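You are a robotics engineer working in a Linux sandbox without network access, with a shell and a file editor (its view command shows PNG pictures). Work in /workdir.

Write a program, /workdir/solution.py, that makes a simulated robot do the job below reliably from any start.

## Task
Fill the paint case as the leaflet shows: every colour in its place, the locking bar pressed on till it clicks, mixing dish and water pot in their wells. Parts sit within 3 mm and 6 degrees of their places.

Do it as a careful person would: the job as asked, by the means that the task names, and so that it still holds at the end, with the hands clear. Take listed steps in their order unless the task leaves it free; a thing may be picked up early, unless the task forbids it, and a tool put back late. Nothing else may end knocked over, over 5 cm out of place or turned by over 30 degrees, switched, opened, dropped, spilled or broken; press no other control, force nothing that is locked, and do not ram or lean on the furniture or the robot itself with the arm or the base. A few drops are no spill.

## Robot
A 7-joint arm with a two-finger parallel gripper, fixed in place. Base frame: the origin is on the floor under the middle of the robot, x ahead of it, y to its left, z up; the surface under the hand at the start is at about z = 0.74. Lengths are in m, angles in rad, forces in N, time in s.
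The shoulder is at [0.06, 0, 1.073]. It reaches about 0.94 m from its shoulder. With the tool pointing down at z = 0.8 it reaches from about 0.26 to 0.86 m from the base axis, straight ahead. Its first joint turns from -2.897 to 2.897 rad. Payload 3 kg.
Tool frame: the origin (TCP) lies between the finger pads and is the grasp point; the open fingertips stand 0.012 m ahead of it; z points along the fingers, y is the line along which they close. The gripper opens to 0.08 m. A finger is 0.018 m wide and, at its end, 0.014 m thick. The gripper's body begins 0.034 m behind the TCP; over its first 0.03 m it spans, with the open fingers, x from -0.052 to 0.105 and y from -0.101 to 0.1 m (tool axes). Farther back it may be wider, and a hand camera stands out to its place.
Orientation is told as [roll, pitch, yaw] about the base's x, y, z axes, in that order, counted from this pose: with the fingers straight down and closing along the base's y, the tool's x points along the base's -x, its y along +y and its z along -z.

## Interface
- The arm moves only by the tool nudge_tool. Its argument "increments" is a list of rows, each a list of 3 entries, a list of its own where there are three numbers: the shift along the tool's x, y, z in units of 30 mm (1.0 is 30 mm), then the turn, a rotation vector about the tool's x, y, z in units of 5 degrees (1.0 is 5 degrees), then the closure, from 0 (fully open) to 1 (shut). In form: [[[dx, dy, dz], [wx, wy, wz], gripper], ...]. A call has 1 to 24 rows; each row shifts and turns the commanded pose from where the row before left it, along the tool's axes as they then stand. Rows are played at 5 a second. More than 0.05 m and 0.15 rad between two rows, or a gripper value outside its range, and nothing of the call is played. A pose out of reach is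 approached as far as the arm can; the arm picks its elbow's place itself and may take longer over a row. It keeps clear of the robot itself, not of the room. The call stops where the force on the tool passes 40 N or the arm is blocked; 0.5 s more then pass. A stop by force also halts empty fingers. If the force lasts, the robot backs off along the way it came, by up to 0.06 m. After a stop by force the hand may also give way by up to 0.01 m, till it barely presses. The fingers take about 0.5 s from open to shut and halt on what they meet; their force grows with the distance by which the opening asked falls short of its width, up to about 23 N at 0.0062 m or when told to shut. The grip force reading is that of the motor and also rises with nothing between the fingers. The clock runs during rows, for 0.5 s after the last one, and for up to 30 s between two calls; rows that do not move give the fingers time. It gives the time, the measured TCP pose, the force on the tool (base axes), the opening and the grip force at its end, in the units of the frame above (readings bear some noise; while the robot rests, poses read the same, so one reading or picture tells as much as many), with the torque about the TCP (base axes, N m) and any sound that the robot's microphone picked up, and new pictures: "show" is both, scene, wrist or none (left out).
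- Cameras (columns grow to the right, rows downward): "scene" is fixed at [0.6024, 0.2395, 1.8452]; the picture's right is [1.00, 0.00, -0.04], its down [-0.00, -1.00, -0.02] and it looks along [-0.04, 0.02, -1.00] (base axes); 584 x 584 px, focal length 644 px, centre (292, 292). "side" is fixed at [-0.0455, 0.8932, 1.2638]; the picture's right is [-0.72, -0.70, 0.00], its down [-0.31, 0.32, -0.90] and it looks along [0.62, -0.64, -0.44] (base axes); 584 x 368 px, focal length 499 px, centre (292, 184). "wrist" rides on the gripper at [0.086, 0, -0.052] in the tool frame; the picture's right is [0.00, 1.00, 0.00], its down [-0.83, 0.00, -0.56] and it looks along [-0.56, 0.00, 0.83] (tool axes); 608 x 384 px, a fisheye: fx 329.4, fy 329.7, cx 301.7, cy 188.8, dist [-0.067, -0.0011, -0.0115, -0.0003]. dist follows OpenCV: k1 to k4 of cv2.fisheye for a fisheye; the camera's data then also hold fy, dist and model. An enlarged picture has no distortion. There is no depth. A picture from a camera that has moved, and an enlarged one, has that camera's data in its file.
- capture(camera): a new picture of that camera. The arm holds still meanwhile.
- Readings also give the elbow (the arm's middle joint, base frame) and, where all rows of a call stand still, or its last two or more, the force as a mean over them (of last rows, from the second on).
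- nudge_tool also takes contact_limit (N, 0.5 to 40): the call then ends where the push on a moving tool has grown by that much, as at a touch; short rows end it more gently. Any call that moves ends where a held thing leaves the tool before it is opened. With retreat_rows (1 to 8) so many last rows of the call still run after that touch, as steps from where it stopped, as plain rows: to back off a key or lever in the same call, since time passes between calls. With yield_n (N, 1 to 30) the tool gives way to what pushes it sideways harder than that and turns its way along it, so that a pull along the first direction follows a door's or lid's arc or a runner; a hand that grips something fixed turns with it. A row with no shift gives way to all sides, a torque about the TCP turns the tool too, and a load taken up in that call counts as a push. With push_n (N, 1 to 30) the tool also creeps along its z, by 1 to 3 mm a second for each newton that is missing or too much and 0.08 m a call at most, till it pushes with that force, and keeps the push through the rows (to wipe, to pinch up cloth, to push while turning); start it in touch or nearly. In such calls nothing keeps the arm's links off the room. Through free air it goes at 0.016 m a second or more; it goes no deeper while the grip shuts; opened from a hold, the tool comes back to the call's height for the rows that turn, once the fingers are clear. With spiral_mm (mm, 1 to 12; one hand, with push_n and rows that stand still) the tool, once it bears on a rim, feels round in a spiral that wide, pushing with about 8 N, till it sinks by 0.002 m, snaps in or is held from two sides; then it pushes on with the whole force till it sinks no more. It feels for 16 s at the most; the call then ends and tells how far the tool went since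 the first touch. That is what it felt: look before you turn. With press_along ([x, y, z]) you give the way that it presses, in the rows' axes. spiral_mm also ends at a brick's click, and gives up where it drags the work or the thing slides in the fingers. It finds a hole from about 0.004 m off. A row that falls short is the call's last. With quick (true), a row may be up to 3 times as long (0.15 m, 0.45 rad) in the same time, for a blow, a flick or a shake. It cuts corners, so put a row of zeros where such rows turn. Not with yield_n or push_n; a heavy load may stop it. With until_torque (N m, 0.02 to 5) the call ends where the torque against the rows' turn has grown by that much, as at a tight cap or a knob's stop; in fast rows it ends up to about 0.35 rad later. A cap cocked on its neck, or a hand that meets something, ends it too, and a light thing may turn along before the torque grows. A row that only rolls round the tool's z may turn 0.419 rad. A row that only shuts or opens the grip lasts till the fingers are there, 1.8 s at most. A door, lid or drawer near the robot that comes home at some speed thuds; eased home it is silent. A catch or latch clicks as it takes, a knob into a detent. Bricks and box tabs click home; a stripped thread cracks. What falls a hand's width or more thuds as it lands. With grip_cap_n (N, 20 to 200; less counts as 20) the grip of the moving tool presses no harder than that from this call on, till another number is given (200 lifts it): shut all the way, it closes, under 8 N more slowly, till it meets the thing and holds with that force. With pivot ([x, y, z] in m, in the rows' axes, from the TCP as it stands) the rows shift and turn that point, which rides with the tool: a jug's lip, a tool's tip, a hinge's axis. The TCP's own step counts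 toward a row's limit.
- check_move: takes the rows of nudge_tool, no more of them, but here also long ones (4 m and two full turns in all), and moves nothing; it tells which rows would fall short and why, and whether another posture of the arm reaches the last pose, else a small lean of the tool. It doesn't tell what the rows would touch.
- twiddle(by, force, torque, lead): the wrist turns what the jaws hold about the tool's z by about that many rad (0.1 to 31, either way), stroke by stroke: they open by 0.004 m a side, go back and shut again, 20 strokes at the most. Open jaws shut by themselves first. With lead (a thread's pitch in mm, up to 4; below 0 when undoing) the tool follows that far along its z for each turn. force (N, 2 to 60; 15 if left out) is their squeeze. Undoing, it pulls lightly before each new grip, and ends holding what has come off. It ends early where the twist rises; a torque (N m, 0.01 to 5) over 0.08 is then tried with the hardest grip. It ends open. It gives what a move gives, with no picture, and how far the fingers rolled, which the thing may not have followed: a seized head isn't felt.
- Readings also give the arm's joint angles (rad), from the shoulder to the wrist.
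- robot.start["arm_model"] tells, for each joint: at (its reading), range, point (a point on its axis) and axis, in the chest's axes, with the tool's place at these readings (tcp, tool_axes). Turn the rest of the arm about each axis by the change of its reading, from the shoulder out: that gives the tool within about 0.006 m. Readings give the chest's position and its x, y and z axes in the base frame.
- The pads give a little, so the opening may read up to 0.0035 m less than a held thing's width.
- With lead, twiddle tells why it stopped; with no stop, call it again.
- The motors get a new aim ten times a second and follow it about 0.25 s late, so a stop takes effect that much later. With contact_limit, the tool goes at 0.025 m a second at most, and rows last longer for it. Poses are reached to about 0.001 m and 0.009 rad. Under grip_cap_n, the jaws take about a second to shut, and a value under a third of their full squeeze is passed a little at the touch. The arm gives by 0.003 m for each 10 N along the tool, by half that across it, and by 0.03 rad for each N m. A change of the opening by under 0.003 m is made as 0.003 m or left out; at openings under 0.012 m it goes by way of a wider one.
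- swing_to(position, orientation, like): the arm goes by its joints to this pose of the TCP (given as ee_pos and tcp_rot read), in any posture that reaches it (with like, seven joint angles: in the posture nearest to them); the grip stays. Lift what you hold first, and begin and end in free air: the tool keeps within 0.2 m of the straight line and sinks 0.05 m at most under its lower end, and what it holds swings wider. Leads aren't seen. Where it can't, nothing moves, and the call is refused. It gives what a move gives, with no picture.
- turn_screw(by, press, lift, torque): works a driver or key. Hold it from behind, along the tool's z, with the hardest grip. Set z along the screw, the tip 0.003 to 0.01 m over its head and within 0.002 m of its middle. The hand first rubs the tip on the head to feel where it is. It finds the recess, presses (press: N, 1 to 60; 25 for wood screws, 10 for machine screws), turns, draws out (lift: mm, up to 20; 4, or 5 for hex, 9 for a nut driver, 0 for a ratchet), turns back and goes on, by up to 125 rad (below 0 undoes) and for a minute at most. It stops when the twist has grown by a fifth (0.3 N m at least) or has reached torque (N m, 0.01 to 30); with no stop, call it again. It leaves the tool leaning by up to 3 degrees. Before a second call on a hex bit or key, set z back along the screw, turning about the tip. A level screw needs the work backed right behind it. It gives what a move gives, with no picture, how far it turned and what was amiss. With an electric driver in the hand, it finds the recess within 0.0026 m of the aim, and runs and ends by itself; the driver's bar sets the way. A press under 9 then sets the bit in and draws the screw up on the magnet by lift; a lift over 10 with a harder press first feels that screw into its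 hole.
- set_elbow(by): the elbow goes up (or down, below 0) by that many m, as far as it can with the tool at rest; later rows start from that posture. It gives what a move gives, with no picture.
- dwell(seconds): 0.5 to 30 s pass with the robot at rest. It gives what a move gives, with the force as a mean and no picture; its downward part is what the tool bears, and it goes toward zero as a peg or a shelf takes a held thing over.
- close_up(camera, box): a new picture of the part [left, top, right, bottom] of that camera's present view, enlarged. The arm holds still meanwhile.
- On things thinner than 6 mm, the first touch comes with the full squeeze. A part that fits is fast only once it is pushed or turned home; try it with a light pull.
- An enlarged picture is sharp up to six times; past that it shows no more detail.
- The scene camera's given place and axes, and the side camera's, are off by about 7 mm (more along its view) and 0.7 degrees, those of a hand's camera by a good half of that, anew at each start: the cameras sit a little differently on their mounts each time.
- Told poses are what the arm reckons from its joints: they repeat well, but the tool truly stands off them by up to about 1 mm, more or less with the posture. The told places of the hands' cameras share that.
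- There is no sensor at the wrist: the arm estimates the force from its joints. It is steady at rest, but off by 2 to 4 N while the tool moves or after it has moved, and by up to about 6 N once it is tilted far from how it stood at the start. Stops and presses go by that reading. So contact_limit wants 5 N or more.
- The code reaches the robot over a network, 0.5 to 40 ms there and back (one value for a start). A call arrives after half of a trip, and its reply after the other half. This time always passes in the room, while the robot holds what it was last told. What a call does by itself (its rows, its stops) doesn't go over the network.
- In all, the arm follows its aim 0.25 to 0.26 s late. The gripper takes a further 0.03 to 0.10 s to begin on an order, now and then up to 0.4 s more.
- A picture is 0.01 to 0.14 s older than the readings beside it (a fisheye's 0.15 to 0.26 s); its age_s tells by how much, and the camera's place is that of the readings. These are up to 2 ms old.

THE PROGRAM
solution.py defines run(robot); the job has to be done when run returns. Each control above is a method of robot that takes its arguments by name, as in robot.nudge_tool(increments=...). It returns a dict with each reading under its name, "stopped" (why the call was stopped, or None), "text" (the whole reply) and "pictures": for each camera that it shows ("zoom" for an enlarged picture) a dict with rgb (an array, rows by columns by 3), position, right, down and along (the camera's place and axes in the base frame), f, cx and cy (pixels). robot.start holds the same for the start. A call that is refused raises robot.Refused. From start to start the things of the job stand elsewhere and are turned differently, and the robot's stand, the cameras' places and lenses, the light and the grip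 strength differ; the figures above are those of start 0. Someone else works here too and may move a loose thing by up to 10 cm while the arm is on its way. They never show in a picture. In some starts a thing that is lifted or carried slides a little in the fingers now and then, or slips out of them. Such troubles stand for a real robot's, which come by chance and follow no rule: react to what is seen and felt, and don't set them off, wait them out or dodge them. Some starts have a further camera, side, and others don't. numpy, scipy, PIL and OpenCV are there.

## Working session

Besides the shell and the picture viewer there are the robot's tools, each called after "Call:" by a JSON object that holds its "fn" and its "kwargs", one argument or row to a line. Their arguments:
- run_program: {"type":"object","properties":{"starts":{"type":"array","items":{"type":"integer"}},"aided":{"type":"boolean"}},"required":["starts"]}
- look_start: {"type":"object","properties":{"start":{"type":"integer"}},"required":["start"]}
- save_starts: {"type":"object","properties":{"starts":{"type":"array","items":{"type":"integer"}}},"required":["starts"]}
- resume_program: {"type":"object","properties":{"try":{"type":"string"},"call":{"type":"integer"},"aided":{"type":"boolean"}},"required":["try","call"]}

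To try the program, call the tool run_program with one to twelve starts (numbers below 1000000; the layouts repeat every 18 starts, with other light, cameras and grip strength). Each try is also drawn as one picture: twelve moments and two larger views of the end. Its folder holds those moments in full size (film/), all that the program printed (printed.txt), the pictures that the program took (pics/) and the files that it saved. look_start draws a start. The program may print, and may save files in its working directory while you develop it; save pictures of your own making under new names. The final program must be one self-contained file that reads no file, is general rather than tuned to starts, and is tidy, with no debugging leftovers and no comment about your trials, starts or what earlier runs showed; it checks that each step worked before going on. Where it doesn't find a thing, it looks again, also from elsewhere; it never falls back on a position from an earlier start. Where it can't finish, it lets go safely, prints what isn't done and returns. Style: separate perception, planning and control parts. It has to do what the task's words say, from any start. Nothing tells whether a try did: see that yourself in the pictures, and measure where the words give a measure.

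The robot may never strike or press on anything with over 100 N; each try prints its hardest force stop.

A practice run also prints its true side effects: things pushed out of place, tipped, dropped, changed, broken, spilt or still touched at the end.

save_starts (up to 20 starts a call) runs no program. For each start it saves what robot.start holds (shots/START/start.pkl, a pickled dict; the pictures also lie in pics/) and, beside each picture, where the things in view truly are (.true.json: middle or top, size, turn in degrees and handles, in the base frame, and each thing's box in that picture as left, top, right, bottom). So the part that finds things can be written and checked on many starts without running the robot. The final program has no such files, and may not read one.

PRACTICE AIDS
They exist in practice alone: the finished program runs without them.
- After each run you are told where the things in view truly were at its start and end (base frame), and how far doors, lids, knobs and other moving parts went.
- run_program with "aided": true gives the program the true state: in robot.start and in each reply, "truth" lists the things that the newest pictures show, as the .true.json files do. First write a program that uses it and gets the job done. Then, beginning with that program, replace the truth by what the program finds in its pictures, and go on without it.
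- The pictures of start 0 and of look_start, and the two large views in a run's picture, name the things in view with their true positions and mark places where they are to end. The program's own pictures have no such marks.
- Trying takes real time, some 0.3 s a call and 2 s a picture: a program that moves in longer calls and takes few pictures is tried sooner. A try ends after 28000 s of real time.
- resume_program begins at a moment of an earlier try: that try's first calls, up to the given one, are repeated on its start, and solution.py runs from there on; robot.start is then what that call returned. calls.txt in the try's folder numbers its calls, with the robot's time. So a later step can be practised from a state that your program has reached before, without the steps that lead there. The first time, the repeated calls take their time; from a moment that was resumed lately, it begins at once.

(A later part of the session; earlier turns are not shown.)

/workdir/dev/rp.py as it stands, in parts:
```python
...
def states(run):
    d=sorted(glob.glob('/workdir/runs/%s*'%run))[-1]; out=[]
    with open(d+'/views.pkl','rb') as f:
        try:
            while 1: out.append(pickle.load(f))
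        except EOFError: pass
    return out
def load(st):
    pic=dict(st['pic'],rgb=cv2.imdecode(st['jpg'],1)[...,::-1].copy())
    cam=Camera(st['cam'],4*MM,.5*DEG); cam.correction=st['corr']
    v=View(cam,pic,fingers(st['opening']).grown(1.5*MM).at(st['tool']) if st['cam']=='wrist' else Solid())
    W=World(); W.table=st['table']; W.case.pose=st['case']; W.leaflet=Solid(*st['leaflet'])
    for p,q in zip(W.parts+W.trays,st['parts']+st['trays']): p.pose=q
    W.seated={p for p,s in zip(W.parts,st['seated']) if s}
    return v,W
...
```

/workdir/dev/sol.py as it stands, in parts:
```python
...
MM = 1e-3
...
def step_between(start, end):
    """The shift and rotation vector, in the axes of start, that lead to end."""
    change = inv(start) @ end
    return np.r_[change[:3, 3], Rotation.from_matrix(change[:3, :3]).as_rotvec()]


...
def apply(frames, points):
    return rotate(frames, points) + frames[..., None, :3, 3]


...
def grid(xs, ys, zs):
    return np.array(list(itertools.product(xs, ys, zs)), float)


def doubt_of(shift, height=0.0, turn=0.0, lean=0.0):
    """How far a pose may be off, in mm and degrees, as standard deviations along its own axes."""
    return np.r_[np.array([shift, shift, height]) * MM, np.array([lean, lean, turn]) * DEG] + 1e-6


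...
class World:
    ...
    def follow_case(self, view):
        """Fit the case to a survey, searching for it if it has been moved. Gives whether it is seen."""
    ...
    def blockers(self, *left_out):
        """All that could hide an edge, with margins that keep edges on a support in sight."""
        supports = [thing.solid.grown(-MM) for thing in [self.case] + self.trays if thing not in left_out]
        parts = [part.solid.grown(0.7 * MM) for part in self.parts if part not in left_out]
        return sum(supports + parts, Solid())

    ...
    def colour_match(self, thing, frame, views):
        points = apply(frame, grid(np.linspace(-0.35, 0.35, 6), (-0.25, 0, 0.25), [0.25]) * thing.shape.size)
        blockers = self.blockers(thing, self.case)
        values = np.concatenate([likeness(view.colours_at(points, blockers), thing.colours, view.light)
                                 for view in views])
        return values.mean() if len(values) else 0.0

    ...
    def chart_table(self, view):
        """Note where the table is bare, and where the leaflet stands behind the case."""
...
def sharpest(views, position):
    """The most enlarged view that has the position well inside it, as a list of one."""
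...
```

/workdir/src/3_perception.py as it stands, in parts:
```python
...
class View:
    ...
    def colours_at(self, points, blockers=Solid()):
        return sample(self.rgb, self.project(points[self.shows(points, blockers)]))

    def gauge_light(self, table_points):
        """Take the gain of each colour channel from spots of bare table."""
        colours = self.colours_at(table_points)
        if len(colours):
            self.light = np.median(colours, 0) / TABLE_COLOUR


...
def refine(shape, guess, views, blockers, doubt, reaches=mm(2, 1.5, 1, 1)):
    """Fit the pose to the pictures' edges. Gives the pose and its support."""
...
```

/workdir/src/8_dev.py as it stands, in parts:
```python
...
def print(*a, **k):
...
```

```bash
cd /workdir; cat src/6_control.py src/7_job.py src/8_dev.py
```

```text
# ======================================================================================
# Control
# ======================================================================================

class Trouble(Exception):
    """A step did not go as planned."""


class Arm:
    """Moves the tool by rows.

    Rows are steps from the last aim. In free air that is set to the measured pose after each move,
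    so that errors do not add up.
    """

    WIDEST = 0.08

    def __init__(self, robot):
        self.robot = robot
        self.reading = robot.start
        self.aim = self.tool
        self.closure = float(np.clip(1 - self.opening / self.WIDEST, 0, 1))
        self.sounds = []

    @property
    def tool(self):
        return tool_pose(self.reading['ee_pos'], *self.reading['tcp_rot'][::-1])

    @property
    def opening(self):
        return self.reading['gripper_width']

    @property
    def upward_force(self):
        return self.reading['wrist_force'][2]

    def holds(self, width):
        return self.closure == 1 and self.opening > width - 5 * MM

    def _play(self, aims, **options):
        """Go through these commanded poses. Gives the reason if the robot stopped on the way."""
        for first in range(0, len(aims), 24):
            rows = []
            for aim in aims[first:first + 24]:
                step = step_between(self.aim, aim)
                rows.append([(step[:3] / 0.03).tolist(), (step[3:] / (5 * DEG)).tolist(), self.closure])
                self.aim = aim
            self.reading = self.robot.nudge_tool(increments=rows, **options)
            if self.reading.get('heard'):
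                self.sounds.append(str(self.reading['heard']))
            stopped = self.reading['stopped'] or ('out of reach' in self.reading['text'] and 'out of reach')
            if stopped or 'push_n' in options:
                self.aim = self.tool
                return stopped
        return None

    def travel(self, waypoints, stride=0.045):
        """Go through free air and come to rest."""
        aims = [self.aim]
        for waypoint in waypoints:
            if gap(aims[-1], waypoint).max() > 0.2 * MM:
                aims += between(aims[-1], waypoint, stride, 3 * stride)
        stopped = self._play(aims[1:] + aims[-1:] * 2)
        self.aim = self.tool
        distance, angle = gap(self.tool, waypoints[-1])
        log('      go', step_between(waypoints[-1], self.tool), attitude(self.tool) / DEG, np.round(self.reading.get('joint_angles', self.reading.get('joint angles', [0])), 2).tolist())
        if stopped or distance > 8 * MM or angle > 3 * DEG:
            log('SHORT', list(self.reading), self.reading['text'])
        if stopped or distance > 8 * MM or angle > 3 * DEG:
            raise Trouble(f'the arm did not arrive ({stopped or "it fell short"})')

    def raise_elbow(self):
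        """Over many moves the elbow tends to swing out; bring it back over the arm."""
        flange = self.tool[:3, 3] - FLANGE * self.tool[:3, 2]
        if abs((self.reading['elbow'] - SHOULDER) @ spoke(bearing(flange) + np.pi / 2)) > 0.04:
            with suppress(self.robot.Refused):
                self.reading = self.robot.set_elbow(by=0.3)
                self.aim = self.tool
                log('      elbow', self.reading['joint angles'], self.reading['text'][-200:] if self.reading['stopped'] else '')

    def move(self, target, **options):
        """A short, slow, straight move. Gives the reason if the robot stopped on the way."""
        aims = between(self.aim, target, 8 * MM, 0.05)
        return self._play(aims + aims[-1:], **options)

    def settle(self, target):
        """Move in free air, then correct until the readings agree with the target."""
        for _ in range(4):
            stopped = self.move(target)
            self.aim = self.tool
            if stopped:
                raise Trouble(f'the arm did not arrive ({stopped})')
            if (gap(self.tool, target) < (0.45 * MM, 0.005)).all():
                return

    def height_over(self, target):
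        return self.tool[2, 3] - target[2, 3]

    def open_to(self, opening):
        """Set the fingers; a change too small for the gripper goes by way of a wider opening."""
        change = abs(opening - self.opening)
        for width in [] if change < MM else [opening] if change > 3.5 * MM else [opening + 8 * MM, opening]:
            self.closure = float(np.clip(1 - width / self.WIDEST, 0, 1))
            self._play([self.aim] * 2)

    def shut(self):
        self.closure = 1.0
        self._play([self.aim] * 3)

    def feel_for_hole(self):
        """Bear lightly on a rim and feel round until the held part sinks in."""
        self._play([self.aim] * 3, push_n=6, spiral_mm=4, press_along=(-self.aim[2, :3]).tolist())


class Eyes:
    """Takes enlarged pictures of chosen points with the scene camera and the wrist camera."""

    def __init__(self, robot, arm):
        self.robot, self.arm = robot, arm
        self.scene = Camera('scene', 8 * MM, 0.8 * DEG)
        self.wrist = Camera('wrist', 4 * MM, 0.5 * DEG)
        self.lenses = robot.start['pictures']
        self.mount = inv(arm.tool) @ told_frame(self.lenses['wrist'])

    def _box(self, camera, frame, points):
        lens = self.lenses[camera.name]
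        size = np.array(lens['rgb'].shape[1::-1])
        if points is None:
            return [0, 0, *size.tolist()]
        local = apply(inv(frame @ camera.correction), points)
        angle = np.arctan2(np.hypot(local[:, 0], local[:, 1]), local[:, 2])
        radius = angle if lens.get('model') == 'fisheye' else np.tan(angle)
        pixels = lens['f'] * radius[:, None] * unit(local[:, :2]) + [lens['cx'], lens['cy']]
        half = np.clip(np.ptp(pixels, axis=0).max() / 2, 60, size.min() / 2)
        middle = np.clip((pixels.min(0) + pixels.max(0)) / 2, half, size - half)
        return np.r_[middle - half, middle + half].round().astype(int).tolist()

    def _picture(self, camera, frame, points):
        box = self._box(camera, frame, points)
        return self.robot.close_up(camera=camera.name, box=box)['pictures']['zoom']

    def from_above(self, points=None):
        return View(self.scene, self._picture(self.scene, told_frame(self.lenses['scene']), points))

    def from_hand(self, points=None):
        tool = self.arm.tool
        picture = self._picture(self.wrist, tool @ self.mount, points)
        return View(self.wrist, picture, fingers(self.arm.opening).grown(1.5 * MM).at(tool))


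def surroundings(frame, size, margin):
    """The corners of a level patch round a thing."""
    return apply(frame, grid((-1, 1), (-1, 1), [0]) * (size / 2 + margin))


# ======================================================================================
# The job
# ======================================================================================

PARKING_PLACES = [(0.33, -0.15, 1.05), (0.25, 0.3, 1.05)]
CASE_HEIGHT = 0.74 + CASE_SIZE[2]   # roughly, until it is measured
CALIBRATION_VIEWS = [               # the tool's position, yaw and lean in the case's frame
    (mm(0, -10, 160), 90, 0), (mm(60, -20, 100), 0, 0), (mm(-60, -20, 100), 180, 0),
    (mm(0, -60, 120), 258, 25), (mm(0, -60, 85), 90, 22)]
HIGH_LOOK, LOW_LOOK, HOVER = 90 * MM, 40 * MM, 32 * MM
TRIES_PER_PART = 10


class Job:
    def __init__(self, robot):
        self.arm = Arm(robot)
        self.eyes = Eyes(robot, self.arm)
        self.world = World()
        self.grasp = None   # set while the fingers hold a part
        self.hold = None    # that part's pose in the tool's frame

    # ------------------------------------------------------------------ getting about

    def go(self, goal):
        """Travel to a pose, clear of all that is known; a held part is carried low."""
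        if self.grasp:
            part = self.grasp.part
            body = apply(self.hold, part.shape.solid.skin(8 * MM))
            skin = np.vstack([hand_skin(self.arm.opening), body])
            lift = self.arm.tool[2, 3] - apply(self.arm.tool, body)[:, 2].min() + 36 * MM
            route = plan_route(self.world, self.arm.aim, goal, skin, lift, part)
        else:
            route = plan_route(self.world, self.arm.aim, goal, hand_skin(self.arm.opening), 0.1)
        if route is None:
            raise Trouble('there is no free way for the arm')
        self.arm.travel(route, 0.03 if self.grasp else 0.045)
        self.arm.raise_elbow()

    def park(self, place):
        """Take the arm out of the scene camera's way."""
        now = self.arm.aim
        turn = np.clip(attitude(now)[0] - bearing(now[:3, 3]), -0.5, 2.1)
        goal = tool_pose(place, turn + bearing(place))
        if self.world.table is None:
            self.arm.travel([raised(now, max(0, 0.9 - now[2, 3])), goal])
            self.arm.raise_elbow()
        else:
            self.go(goal)

    # ------------------------------------------------------------------ looking

    def set_up(self, place):
        """Find the case, and calibrate both cameras on it."""
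        world, eyes = self.world, self.eyes
        self.park(place)
        rough, backing = find_case(eyes.from_above(), pose([0.6, 0, CASE_HEIGHT]), (0.45, 0.75))
        if backing < LIKELY:
            raise Trouble('the case is not in sight')
        above = eyes.from_above(surroundings(rough, CASE_SIZE, 0.02))
        seen, _ = refine(CASE, rough, [above], Solid(), doubt_of(5, 0, 3), mm(4, 3, 2, 1))
        rough = pose([*seen[:2, 3], CASE_HEIGHT], heading(seen))

        views, sightings = [], []
        eyes.wrist.correction = np.eye(4)
        for position, yaw, lean in CALIBRATION_VIEWS:
            tool = rough @ tool_pose(position, yaw * DEG, lean * DEG)
            if reachable(tool):
                self.arm.travel([tool])
                self.arm.raise_elbow()
                view = eyes.from_hand(surroundings(rough, CASE_SIZE, 0.02))
                frame, backing = max((find_case(view, raised(rough, height), (0.19, 0.14))
                                      for height in mm(0, -12, 12)), key=by_support)
                log('sighting', frame[:3, 3] / MM, backing)
                if backing > SURE:
                    views.append(view)
                    sightings.append(frame)
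        if len(views) < 3:
            raise Trouble('the wrist camera does not see the case')
        case = reconcile(eyes.wrist, views, sightings)
        case, backing = calibrate(eyes.wrist, case, views, Solid(), doubt_of(20, 20, 5))
        log('calibration', backing)
        if backing < SURE:
            raise Trouble('the views of the case do not agree')
        eyes.scene.correction = inv(above.told) @ case @ inv(seen) @ above.frame
        calibrate(eyes.scene, case, [above], Solid(), doubt_of(0))
        world.table = case[2, 3] - CASE_SIZE[2]
        world.move_case(case)

    def survey(self, place=PARKING_PLACES[0]):
        """Bring the whole world model up to date with the scene camera."""
        world, eyes = self.world, self.eyes
        self.park(place)
        wide = eyes.from_above()
        if not world.follow_case(wide):
            raise Trouble('the case is not in sight')
        world.chart_table(wide)
        zones = [world.case.pose @ pose(mm(x, -25, 0)) for x in (-290, 0, 290)]
        world.update([wide] + [eyes.from_above(surroundings(zone, mm(300, 380, 0), 0)) for zone in zones])

    def hunt(self, part):
        """Look for a missing part with the arm parked elsewhere, then with the wrist camera."""
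        self.survey(PARKING_PLACES[1])
        for x in (0, -0.25, 0.25):
            tool = self.world.case.pose @ tool_pose([x, -0.2, 0.2], np.pi / 2)
            if part.pose is None and reachable(tool):
                self.go(tool)
                view = self.eyes.from_hand(surroundings(self.world.case.pose @ pose([x, 0, 0]), CASE_SIZE, 0.1))
                view.gauge_light(self.world.bare_table)
                self.world.find(part, [view])
        if part.pose is None:
            raise Trouble('it is not in sight')

    def measure_hold(self, view):
        """Fit the held part's pose in the tool's frame. Gives whether it was seen."""
        tool = self.arm.tool
        square = self.arm.opening < self.grasp.grip.width + MM
        frame, backing = fit_held(self.grasp.part.shape, tool, self.hold, view, square)
        log('hold', step_between(tool @ self.hold, frame), backing, self.arm.opening)
        if backing > LIKELY:
            self.hold = inv(tool) @ frame
        return backing > LIKELY

    def look_at_held(self, margin):
        self.check_hold()
        part = self.grasp.part
        part.pose = self.arm.tool @ self.hold
        return self.eyes.from_hand(surroundings(part.pose, part.shape.size, margin))

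    def check_hold(self):
        if not self.arm.holds(self.grasp.grip.width):
            raise Trouble('it is not in the fingers')

    def measure_case(self, view):
        case = self.world.case
        frame, backing = refine(CASE, case.pose, [view], self.world.blockers(case), doubt_of(3, 1, 1.5),
                                mm(4, 3, 2, 1, 1))
        log('case', step_between(case.pose, frame), backing)
        if backing < SURE:
            raise Trouble('the case is not where it was')
        self.world.move_case(frame)

    # ------------------------------------------------------------------ handling

    def approach(self, grasp, to_seat):
        """Come down over a part, measuring it twice. Gives the grasp that suits the measurement."""
        world, part, views = self.world, grasp.part, []
        for height, margin in ((HIGH_LOOK, 60 * MM), (LOW_LOOK, 30 * MM)):
            self.arm.open_to(grasp.opening)
            self.go(raised(grasp.tool, height))
            views.append(self.eyes.from_hand(surroundings(part.pose, part.shape.size, margin)))
            frame, _ = world.fit(part, part.pose, views)
            backing = support(part.shape, frame, views[-1:], world.blockers(part))
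            log('look', step_between(part.pose, frame), backing, tilt(frame) / DEG)
            if backing < LIKELY:
                raise Trouble('it is not where it was')
            part.pose = frame
            grasp = plan_grasp(world, part, self.arm.aim, to_seat)
            if grasp is None:
                raise Trouble('the fingers have no room')
        return grasp

    def take(self, grasp):
        arm = self.arm
        arm.open_to(grasp.opening)
        if not in_line(arm.aim, grasp.tool):
            self.go(raised(grasp.tool, LOW_LOOK))
        arm.settle(raised(grasp.tool, 0.75 * LOW_LOOK))
        if arm.move(grasp.tool, contact_limit=8) or arm.height_over(grasp.tool) > 2 * MM:
            raise Trouble('the fingers met something on the way down')
        arm.shut()
        log('took', step_between(grasp.tool, arm.tool), arm.opening, attitude(grasp.tool) / DEG, grasp.direct)
        grasp.tool = arm.tool
        self.grasp, self.hold = grasp, grasp.hold()
        self.check_hold()
        arm.move(raised(grasp.tool, HOVER))
        self.check_hold()

    def release(self):
        """Open the fingers a little and lift them straight off."""
        arm = self.arm
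        if self.grasp:
            self.grasp.part.pose = arm.tool @ self.hold
            arm.open_to(max(arm.opening, self.grasp.grip.width) + 2 * RELEASE_GAP)
            self.grasp = None
        arm.travel([raised(arm.aim, LOW_LOOK)], 0.012)

    def set_down(self):
        """Stand the held part on free table, or failing that on what lies below it."""
        grasp, arm = self.grasp, self.arm
        target = plan_set_down(self.world, grasp.part, self.hold, grasp.grip, arm.aim)
        if target is None:
            target = raised(arm.aim, self.world.table - arm.aim[2, 3] + FINGERTIP)
        else:
            self.go(raised(target, HOVER))
        self.check_hold()
        arm.move(target, contact_limit=6)
        self.release()

    def line_up(self):
        """Bring the held part just over its seat. Gives the tool's pose when seated, or None."""
        world, arm, grasp = self.world, self.arm, self.grasp
        part, low = grasp.part, False
        target = plan_seating(world, part, self.hold, grasp.grip, arm.aim)
        for _ in range(6):
            if target is None:
                break
            if low:
                arm.settle(raised(target, WELL_DEPTH + 3 * MM))
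            else:
                self.go(raised(target, HOVER))
            view = self.look_at_held(45 * MM)
            if not self.measure_hold(view):
                break
            part.pose = arm.tool @ self.hold
            self.measure_case(view)
            before, target = target, plan_seating(world, part, self.hold, grasp.grip, arm.aim)
            if target is None:
                break
            shift, turn = gap(before, target)
            if low and shift < 2.5 * MM and turn < 2.5 * DEG:
                arm.settle(raised(target, WELL_DEPTH + 3 * MM))
                return target
            low = not low and shift < 4 * MM and turn < 4 * DEG
        return None

    def lower_into_seat(self, target):
        """Go down in two steps, and feel for the opening if the part bears on the rim."""
        arm, bar = self.arm, self.grasp.part.shape is BAR
        for height in [WELL_DEPTH / 2] if bar else [WELL_DEPTH / 2, 0]:
            stage = raised(target, height)
            stopped = arm.move(stage)
            self.check_hold()
            log('down', height, step_between(stage, arm.tool), arm.reading['wrist_force'])
            if stopped or arm.height_over(stage) > 1.6 * MM:
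                arm.feel_for_hole()
                log('SPIRAL', step_between(stage, arm.tool), arm.reading['text'][:400])
                self.check_hold()
                if arm.height_over(stage) > 2 * MM:
                    return False
                target = raised(arm.tool, -arm.height_over(target))
        return self.press_till_click(target) if bar else True

    def press_till_click(self, target):
        arm = self.arm
        for depth in np.arange(0, 22, 2) * MM:
            stopped = arm.move(raised(target, -depth))
            log('press', depth, step_between(target, arm.tool), arm.reading['wrist_force'], arm.sounds)
            if stopped or self.bar_clicked() or arm.upward_force > 33:
                break
        arm.move(raised(target, arm.height_over(target)))
        return self.bar_clicked()

    def bar_clicked(self):
        return any('snap' in sound or 'click' in sound for sound in self.arm.sounds)

    def check_seat(self, part):
        """Measure a part under the hand against its seat, and note it if it sits there."""
        world, shape = self.world, part.shape
        view = self.eyes.from_hand(surroundings(part.pose, shape.size, 45 * MM))
        self.measure_case(view)
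        seat, blockers = world.seat(part), world.blockers(part)
        level, level_support = refine(shape, seat, [view], blockers, doubt_of(1, 0.3, 2), mm(1.5, 1, 1))
        guess = search(shape, raised(seat, 1.5 * MM), [view], shape.doubt / 2)
        free, free_support = refine(shape, guess, [view], blockers, shape.doubt / 2)
        log('seat', step_between(seat, level), level_support, step_between(seat, free), free_support)
        proud = free_support > level_support + 0.1 and free[2, 3] > seat[2, 3] + 1.3 * MM
        if proud or level_support < LIKELY + 0.1 or gap(seat, level)[0] > 2.5 * MM:
            return False
        world.seated.add(part)
        part.pose = seat
        return True

    def seat_held(self):
        part = self.grasp.part
        self.arm.sounds.clear()
        for _ in range(3):
            target = self.line_up()
            if target is None:
                return False
            if self.lower_into_seat(target):
                self.release()
                if not self.check_seat(part):
                    raise Trouble('it does not sit in its place')
                return True
        return False

    def advance(self, part):
        """One pick and place toward seating the part."""
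        if part.pose is None:
            self.hunt(part)
        grasp = plan_step(self.world, part, self.arm.aim)
        if grasp is None:
            raise Trouble('the fingers have no room')
        grasp = self.approach(grasp, to_seat=grasp.part is part)
        if grasp.part is part and gap(part.pose, self.world.seat(part))[0] < 4 * MM:
            if (part.shape is not BAR or self.bar_clicked()) and self.check_seat(part):
                return
        self.take(grasp)
        measured = self.measure_hold(self.look_at_held(15 * MM))
        if not (grasp.direct and measured and self.seat_held()):
            self.set_down()
            print(f'{grasp.part.name}: set down on the table')

    def let_go(self):
        """After a trouble: put down what is held, and lift the hand clear."""
        try:
            if self.grasp and self.arm.holds(self.grasp.grip.width):
                self.set_down()
                return
        except Trouble:
            if self.arm.holds(self.grasp.grip.width):
                self.arm.move(raised(self.arm.aim, self.world.table - self.arm.aim[2, 3]), contact_limit=6)
        self.release()

    # ------------------------------------------------------------------ the whole

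    def left_to_do(self):
        return [part for part in self.world.parts if part not in self.world.seated]

    def cycle(self, count):
        """Survey, then work on the next part. Gives False once the survey shows all parts seated."""
        if self.world.table is None:
            self.set_up(PARKING_PLACES[count % 2])
        self.survey()
        if not self.left_to_do():
            return False
        part = self.left_to_do()[0]
        log('==', part.name, self.arm.reading['clock'], [p.name for p in self.world.parts if p.pose is None])
        self.advance(part)
        if part in self.world.seated:
            print(f'{part.name}: seated')
        return True

    def run(self):
        tries = Counter()
        while max(tries.values(), default=0) < TRIES_PER_PART:
            step = next((part.name for part in self.left_to_do()), 'last check')
            try:
                if not self.cycle(tries[step]):
                    return
            except Trouble as trouble:
                print(f'{step}: {trouble}')
                with suppress(Trouble):
                    self.let_go()
            tries[step] += 1
        with suppress(Trouble):
            self.park(PARKING_PLACES[0])


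def run(robot):
    job = Job(robot)
    job.run()
    left = [part.name for part in job.left_to_do()]
    print('Not done: ' + ', '.join(left) if left else 'The case is filled and the bar has clicked.')


def log(*items):
    def show(x):
        if isinstance(x, np.ndarray) and x.shape == (6,):
            return '[%.1f %.1f %.1f | %.1f %.1f %.1f]' % (*x[:3] / MM, *x[3:] / DEG)
        if isinstance(x, np.ndarray):
            return str(x.round(1))
        return '%.4g' % x if isinstance(x, (float, np.floating)) else str(x)
    with open('log.txt', 'a') as f:
        print(*map(show, items), file=f)


_print = print


def print(*a, **k):
    if k:
        _print(*a, **k)
    else:
        log('>>', *a)
        if 'seated' not in a[0]:
            _print(*a)


_pic = Eyes._picture
_count = itertools.count()


def _logged(self, camera, frame, points):
    import pickle
    p = _pic(self, camera, frame, points)
    n = next(_count)
    j = _jobs[0]
    w = j.world
    state = dict(pic={k: v for k, v in p.items() if k != 'rgb'}, jpg=cv2.imencode('.png', p['rgb'][..., ::-1], [cv2.IMWRITE_PNG_COMPRESSION, 1])[1], cam=camera.name, corr=camera.correction, tool=self.arm.tool,
                 opening=self.arm.opening, table=w.table, case=w.case.pose, parts=[q.pose for q in w.parts], trays=[q.pose for q in w.trays],
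                 seated=[q in w.seated for q in w.parts], hold=j.hold if j.grasp else None, held=j.grasp.part.name if j.grasp else None,
                 leaflet=(w.leaflet.frames, w.leaflet.halves), truth=self.arm.reading.get('truth'), clock=self.arm.reading['clock'])
    with open('views.pkl', 'ab') as f:
        pickle.dump(state, f)
    if camera.name == 'wrist':
        log('  pic', n)
    return p


Eyes._picture = _logged
_jobs = []
_init = Job.__init__
Job.__init__ = lambda self, robot: (_init(self, robot), _jobs.append(self))[0]


ONLY = []
if ONLY:
    Job.left_to_do = lambda self: [p for p in self.world.parts if p not in self.world.seated and any(o in p.name for o in ONLY)]
    TRIES_PER_PART = 3

_truth = {}
_zoom = Eyes._picture


def _with_truth(self, camera, frame, points):
    if not hasattr(self, 'wrapped'):
        self.wrapped = real = self.robot

        class Spy:
            def close_up(_, **k):
                r = real.close_up(**k)
                _truth.update({t['name']: t for t in r.get('truth') or []})
                return r
        self.robot = Spy()
    p = _zoom(self, camera, frame, points)
    j = _jobs[0]
    if _truth and camera.name == 'wrist' and j.world.table:
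        q = j.left_to_do()[0]
        t, c = _truth.get(q.name.replace(' pan', ' paint pan')), _truth['paint case']
        if t:
            log('    TRUE', apply(inv(pose([*c['centre'][:2], .753], c['yaw'] * DEG) @ q.seat), np.array([t['centre']]))[0] / MM, t['yaw'] - c['yaw'], t['tilt'], t['foot_top_z'])
    return p


Eyes._picture = _with_truth
```

```bash
cd /workdir; ls runs | tail -20; cat dev/rp.py; cat dev/sum.py; cat dev/ed.py; cat dev/build.sh; ls runs/014_start6 | head; grep -v '^      go\|^      elbow' runs/014_start6/log.txt | tail -70
```

```text
011_start0
011_start1
011_start2
011_start3
011_start4
011_start5
012_start0
012_start1
012_start2
012_start3
012_start4
012_start5
013_start4
013_start5
014_start0
014_start4
014_start5
014_start6
014_start8
014_start9
import sys,glob,pickle; sys.path.insert(0,'/workdir/dev')
from sol import *; import ov
np.set_printoptions(precision=1,suppress=True,linewidth=200)
def states(run):
    d=sorted(glob.glob('/workdir/runs/%s*'%run))[-1]; out=[]
    with open(d+'/views.pkl','rb') as f:
        try:
            while 1: out.append(pickle.load(f))
        except EOFError: pass
    return out
def load(st):
    pic=dict(st['pic'],rgb=cv2.imdecode(st['jpg'],1)[...,::-1].copy())
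    cam=Camera(st['cam'],4*MM,.5*DEG); cam.correction=st['corr']
    v=View(cam,pic,fingers(st['opening']).grown(1.5*MM).at(st['tool']) if st['cam']=='wrist' else Solid())
    W=World(); W.table=st['table']; W.case.pose=st['case']; W.leaflet=Solid(*st['leaflet'])
    for p,q in zip(W.parts+W.trays,st['parts']+st['trays']): p.pose=q
    W.seated={p for p,s in zip(W.parts,st['seated']) if s}
    return v,W
def part(W,n): return [p for p in W.parts if n in p.name][0]
if __name__=='__main__':
    S=states(sys.argv[1]); ims=[]; size=int(sys.argv[2])
    for a in sys.argv[3:]:
        n=int(a.rstrip('o')); v,W=load(S[n])
        im=ov.draw(v,[(p.shape,p.pose) for p in W.parts+[W.case] if p.pose is not None] if a.endswith('o') else [],1,W.blockers().grown(-3*MM))
        im=cv2.resize(im,(size,size),interpolation=cv2.INTER_AREA); cv2.putText(im,str(n),(4,20),0,.7,(255,0,255),2); ims.append(im)
    ov.tile(ims,min(len(ims),1600//size))
import sys,glob,re
for d in sorted(glob.glob('/workdir/runs/%s*'%sys.argv[1]),key=lambda d:int(d.split('start')[1])):
    L=open(d+'/log.txt').read().split('\n')
    print(d.split('/')[-1],'cycles',sum(l.startswith('==') for l in L),'spirals',sum(l.startswith('SPIRAL') for l in L),'elbow',sum('  elbow' in l for l in L),'calib',[l.split()[1] for l in L if l.startswith('calib')],[l for l in L if l.startswith('>>')][-1][:70])
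def sub(p,a,b):
    p=p if '/' in p else [f for f in __import__('glob').glob('/workdir/src/%s*'%p)][0]
    s=open(p).read()
    if s.count(a)!=1: print('!! NOT APPLIED',p,s.count(a),a[:70]); return
    open(p,'w').write(s.replace(a,b))
def cut(p,a,b,new):
    p=p if '/' in p else [f for f in __import__('glob').glob('/workdir/src/%s*'%p)][0]
    s=open(p).read(); i=s.index(a); j=s.index(b,i+1) if b else len(s); open(p,'w').write(s[:i]+new+s[j:])
#!/bin/sh
cd /workdir; cat src/*.py > solution.py; (cat src/[1-7]*.py; echo "def log(*a): pass") > dev/sol.py
calls.txt
film
film.png
log.txt
pics
printed.txt
solution.py
views.pkl
hold [-0.1 0.1 -0.1 | 0.2 -0.3 0.0] 0.812 0.0504
case [0.1 0.1 -0.1 | 0.0 -0.0 -0.2] 0.9269
down 0.0035 [0.3 0.1 0.4 | -0.1 -0.1 0.1] [-0.4, -1.0, -3.3]
down 0 [1.0 -0.3 -1.0 | -0.1 -0.1 0.2] [-0.3, -2.6, -2.4]
  pic 158
case [0.2 0.1 0.4 | -0.0 0.0 0.1] 0.9195
seat [0.2 -0.3 -0.8 | -0.0 -0.0 -0.1] 0.9643 [0.1 -0.3 -1.0 | 0.1 0.0 -0.1] 0.9691
>> mixing dish: seated
== water pot 634.8 []
  pic 163
look [2.3 0.5 0.0 | -0.0 -0.0 7.2] 0.8605 8.538e-07
  pic 164
look [0.2 -0.0 -0.0 | -0.0 -0.0 2.7] 0.95 1.207e-06
took [0.1 -0.1 0.2 | -0.0 0.1 0.1] 0.0493 [222.2  14.   -0. ] True
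  pic 165
hold [0.6 1.3 -0.1 | 0.7 1.1 0.1] 0.9656 0.0493
  pic 166
hold [-0.0 0.0 -0.4 | 0.1 0.2 -0.1] 0.8963 0.0493
case [0.9 -0.8 -0.0 | -0.0 0.0 0.6] 0.9044
  pic 167
hold [-0.2 -0.1 0.4 | -0.2 -0.0 0.0] 0.9292 0.0493
case [0.1 0.7 -0.6 | -0.0 0.0 -0.5] 0.8584
down 0.0035 [-0.4 0.4 0.2 | 0.1 -0.3 -0.1] [1.7, -0.6, -2.1]
down 0 [-0.1 0.4 -0.7 | 0.0 -0.2 -0.1] [1.3, -2.0, 0.6]
  pic 168
case [0.0 -0.2 0.5 | 0.0 -0.0 0.0] 0.9757
seat [0.8 -0.2 -0.5 | -0.0 0.0 0.2] 0.8595 [0.7 -0.6 -1.0 | 0.6 0.2 -1.0] 0.8512
>> water pot: seated
== white pan 674.4 ['white pan']
  pic 177
look [-0.3 0.5 0.0 | -0.0 0.0 0.8] 0.0003131 8.538e-07
>> last check: it is not where it was
== white pan 705.1 ['white pan']
  pic 186
  pic 187
>> white pan: the fingers have no room
== white pan 727.7 ['white pan']
  pic 196
  pic 197
>> white pan: the fingers have no room
== white pan 749.7 ['white pan']
  pic 206
  pic 207
>> white pan: the fingers have no room
== white pan 771.9 ['white pan']
  pic 216
  pic 217
>> white pan: the fingers have no room
== white pan 794 ['white pan']
  pic 226
>> white pan: the fingers have no room
== white pan 812.5 ['white pan']
  pic 235
  pic 236
  pic 237
  pic 238
look [20.9 -5.7 0.7 | 0.9 -31.9 4.4] 0.2205 8.538e-07
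>> white pan: it is not where it was
== white pan 853.6 ['white pan']
  pic 247
>> white pan: the fingers have no room
== white pan 874.1 ['white pan']
  pic 256
  pic 257
look [17.0 9.5 0.6 | 15.8 -30.6 -13.4] 0.2456 0
>> white pan: it is not where it was
== white pan 906.7 ['white pan']
  pic 266
>> white pan: the fingers have no room
>> Not done: white pan
```

```bash
cd /workdir; sh dev/build.sh; python dev/rp.py 014_start6 520 169 171 171o 177 186 168; cat > /tmp/t.py <<'E'
import sys; sys.path.insert(0,'/workdir/dev')
from rp import *
S=states('014_start6')
for n in (159,169):
    v,W=load(S[n]); W.follow_case(v); W.chart_table(v)
    vs=[v]+[load(S[n+k])[0] for k in (1,2,3)]
    for x in vs: x.gauge_light(W.bare_table)
    print([x.light for x in vs], len(W.bare_table))
    for p in W.parts:
        if p in W.seated:
            V=sharpest(vs,p.position)
            f,b=refine(p.shape,p.pose,V,W.blockers(p),doubt_of(2,0,4))
            print(p.name,round(b,2),round(W.colour_match(p,f,V),2),round(W.colour_match(p,p.pose,V),2),step_between(p.pose,f)[:3]/MM)
E
python /tmp/t.py
```

```text
[array([1.2, 1.1, 1. ]), array([1.2, 1.1, 1.1]), array([1.1, 1.1, 1. ]), array([1.1, 1.1, 1. ])] 20367
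white pan 0.92 0.35 0.35 [ 0.4  0.2 -0. ]
yellow pan 0.97 0.93 0.93 [0.4 0.3 0. ]
orange pan 0.96 0.96 0.96 [-0.3  0.2  0. ]
red pan 0.92 0.97 0.97 [-0.3 -0.3  0. ]
pink pan 0.97 0.84 0.84 [ 0.1  0.6 -0. ]
purple pan 0.94 0.97 0.97 [0.2 0.4 0. ]
blue pan 0.99 0.96 0.96 [-0.2  0.9  0. ]
teal pan 0.97 0.96 0.96 [0.1 1.1 0. ]
green pan 0.94 0.96 0.96 [-0.2 -0.1  0. ]
brown pan 0.9 0.64 0.64 [-0.4  0.   0. ]
grey pan 0.85 0.87 0.87 [-0.1 -0.5 -0. ]
black pan 0.92 0.96 0.96 [0.2 0.5 0. ]
locking bar 0.79 0.94 0.94 [-0.   0.3 -0. ]
mixing dish 0.94 0.94 0.93 [ 1.1 -0.6 -0. ]
[array([1.2, 1.1, 1.1]), array([1.2, 1.1, 1.1]), array([1.1, 1.1, 1. ]), array([1.1, 1.1, 1. ])] 20370
white pan 0.97 0.27 0.27 [ 0.5  0.2 -0. ]
yellow pan 0.97 0.93 0.93 [ 0.5  0.3 -0. ]
orange pan 0.96 0.96 0.96 [-0.2  0.3  0. ]
red pan 0.92 0.97 0.97 [-0.3 -0.2 -0. ]
pink pan 0.96 0.83 0.82 [ 0.2  0.6 -0. ]
purple pan 0.96 0.97 0.97 [0.3 0.6 0. ]
blue pan 0.95 0.96 0.96 [-0.1  0.8  0. ]
teal pan 0.97 0.96 0.96 [0.3 1.2 0. ]
green pan 0.91 0.97 0.96 [ 0.1 -1.8 -0. ]
brown pan 0.92 0.65 0.65 [-0.2  0.3  0. ]
grey pan 0.85 0.87 0.87 [ 0.1 -0.4 -0. ]
black pan 0.93 0.96 0.96 [0.4 0.7 0. ]
locking bar 0.79 0.94 0.94 [ 0.1  0.4 -0. ]
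mixing dish 0.92 0.94 0.92 [ 1.2 -0.6 -0. ]
water pot 0.75 0.91 0.91 [-0.  -0.4 -0. ]
```

View /workdir/v/a.png

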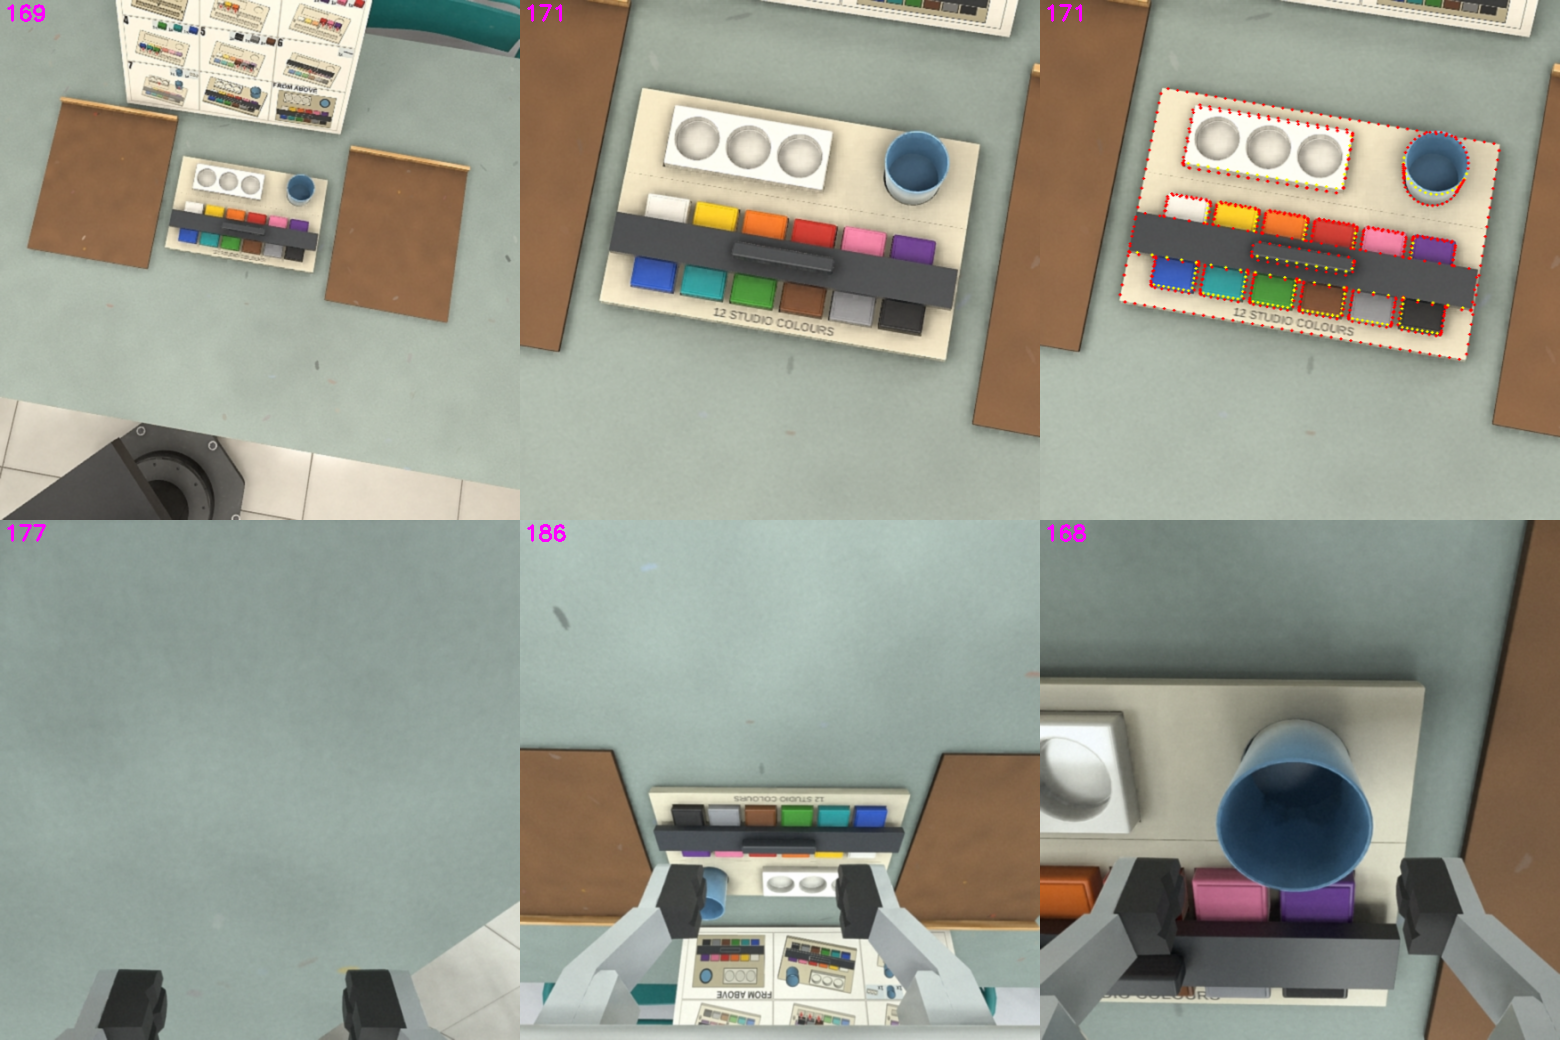

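```bash
cd /workdir; cat > /tmp/t.py <<'E'
import sys; sys.path.insert(0,'/workdir/dev')
from rp import *
import glob,os
np.set_printoptions(precision=2)
for d in sorted(glob.glob('runs/01[24]*')):
    S=states(os.path.basename(d))
    idx=[i for i,s in enumerate(S) if s['cam']=='scene' and s['pic']['f']<700 and s['table'] and sum(s['seated'])>=12]
    if not idx: continue
    n=idx[0]
    v,W=load(S[n]); W.follow_case(v); W.chart_table(v)
    vs=[v]+[load(S[n+k])[0] for k in (1,2,3)]
    for x in vs: x.gauge_light(W.bare_table)
    out=[]
    for p in W.parts[:12]:
        V=sharpest(vs,p.position)
        out.append(W.colour_match(p,p.pose,V))
    p=W.parts[0];V=sharpest(vs,p.position)
    pts=apply(p.pose, grid(np.linspace(-0.35, 0.35, 6), (-0.25, 0, 0.25), [0.25]) * p.shape.size)
    c=np.median(V[0].colours_at(pts,W.blockers(p,W.case)),0)
    print(d[5:],np.array(out),c.round(),(np.array(p.colours[0])*V[0].light).round(),V[0].light)
E
python /tmp/t.py
```

```text
012_start0 [0.98 0.97 0.98 0.98 0.98 0.98 0.98 0.98 0.98 0.92 0.9  0.98] [228. 223. 220.] [230. 226. 223.] [0.95 0.92 0.91]
012_start1 [0.98 0.97 0.98 0.98 0.98 0.98 0.98 0.98 0.98 0.92 0.9  0.97] [224. 219. 212.] [230. 225. 217.] [0.95 0.91 0.89]
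012_start2 [0.95 0.97 0.98 0.98 0.96 0.98 0.98 0.98 0.98 0.91 0.9  0.98] [254. 251. 246.] [271. 266. 260.] [1.11 1.08 1.06]
012_start3 [0.98 0.98 0.98 0.98 0.98 0.98 0.98 0.98 0.98 0.92 0.9  0.98] [243. 235. 225.] [239. 230. 221.] [0.98 0.94 0.9 ]
014_start0 [0.98 0.97 0.98 0.98 0.98 0.98 0.98 0.98 0.98 0.92 0.9  0.98] [229. 225. 222.] [234. 229. 227.] [0.96 0.93 0.93]
014_start4 [0.98 0.97 0.98 0.98 0.98 0.98 0.98 0.98 0.98 0.91 0.91 0.98] [237. 234. 223.] [247. 245. 235.] [1.02 1.   0.96]
014_start5 [0.91 0.97 0.98 0.98 0.96 0.98 0.98 0.98 0.98 0.89 0.9  0.97] [248. 238. 235.] [265. 256. 255.] [1.09 1.04 1.04]
014_start6 [0.74 0.97 0.98 0.98 0.95 0.98 0.98 0.98 0.98 0.89 0.89 0.98] [255. 254. 242.] [279. 271. 255.] [1.15 1.1  1.04]
014_start9 [0.97 0.97 0.98 0.98 0.98 0.98 0.98 0.98 0.98 0.9  0.91 0.97] [249. 246. 233.] [255. 250. 236.] [1.05 1.02 0.96]
```

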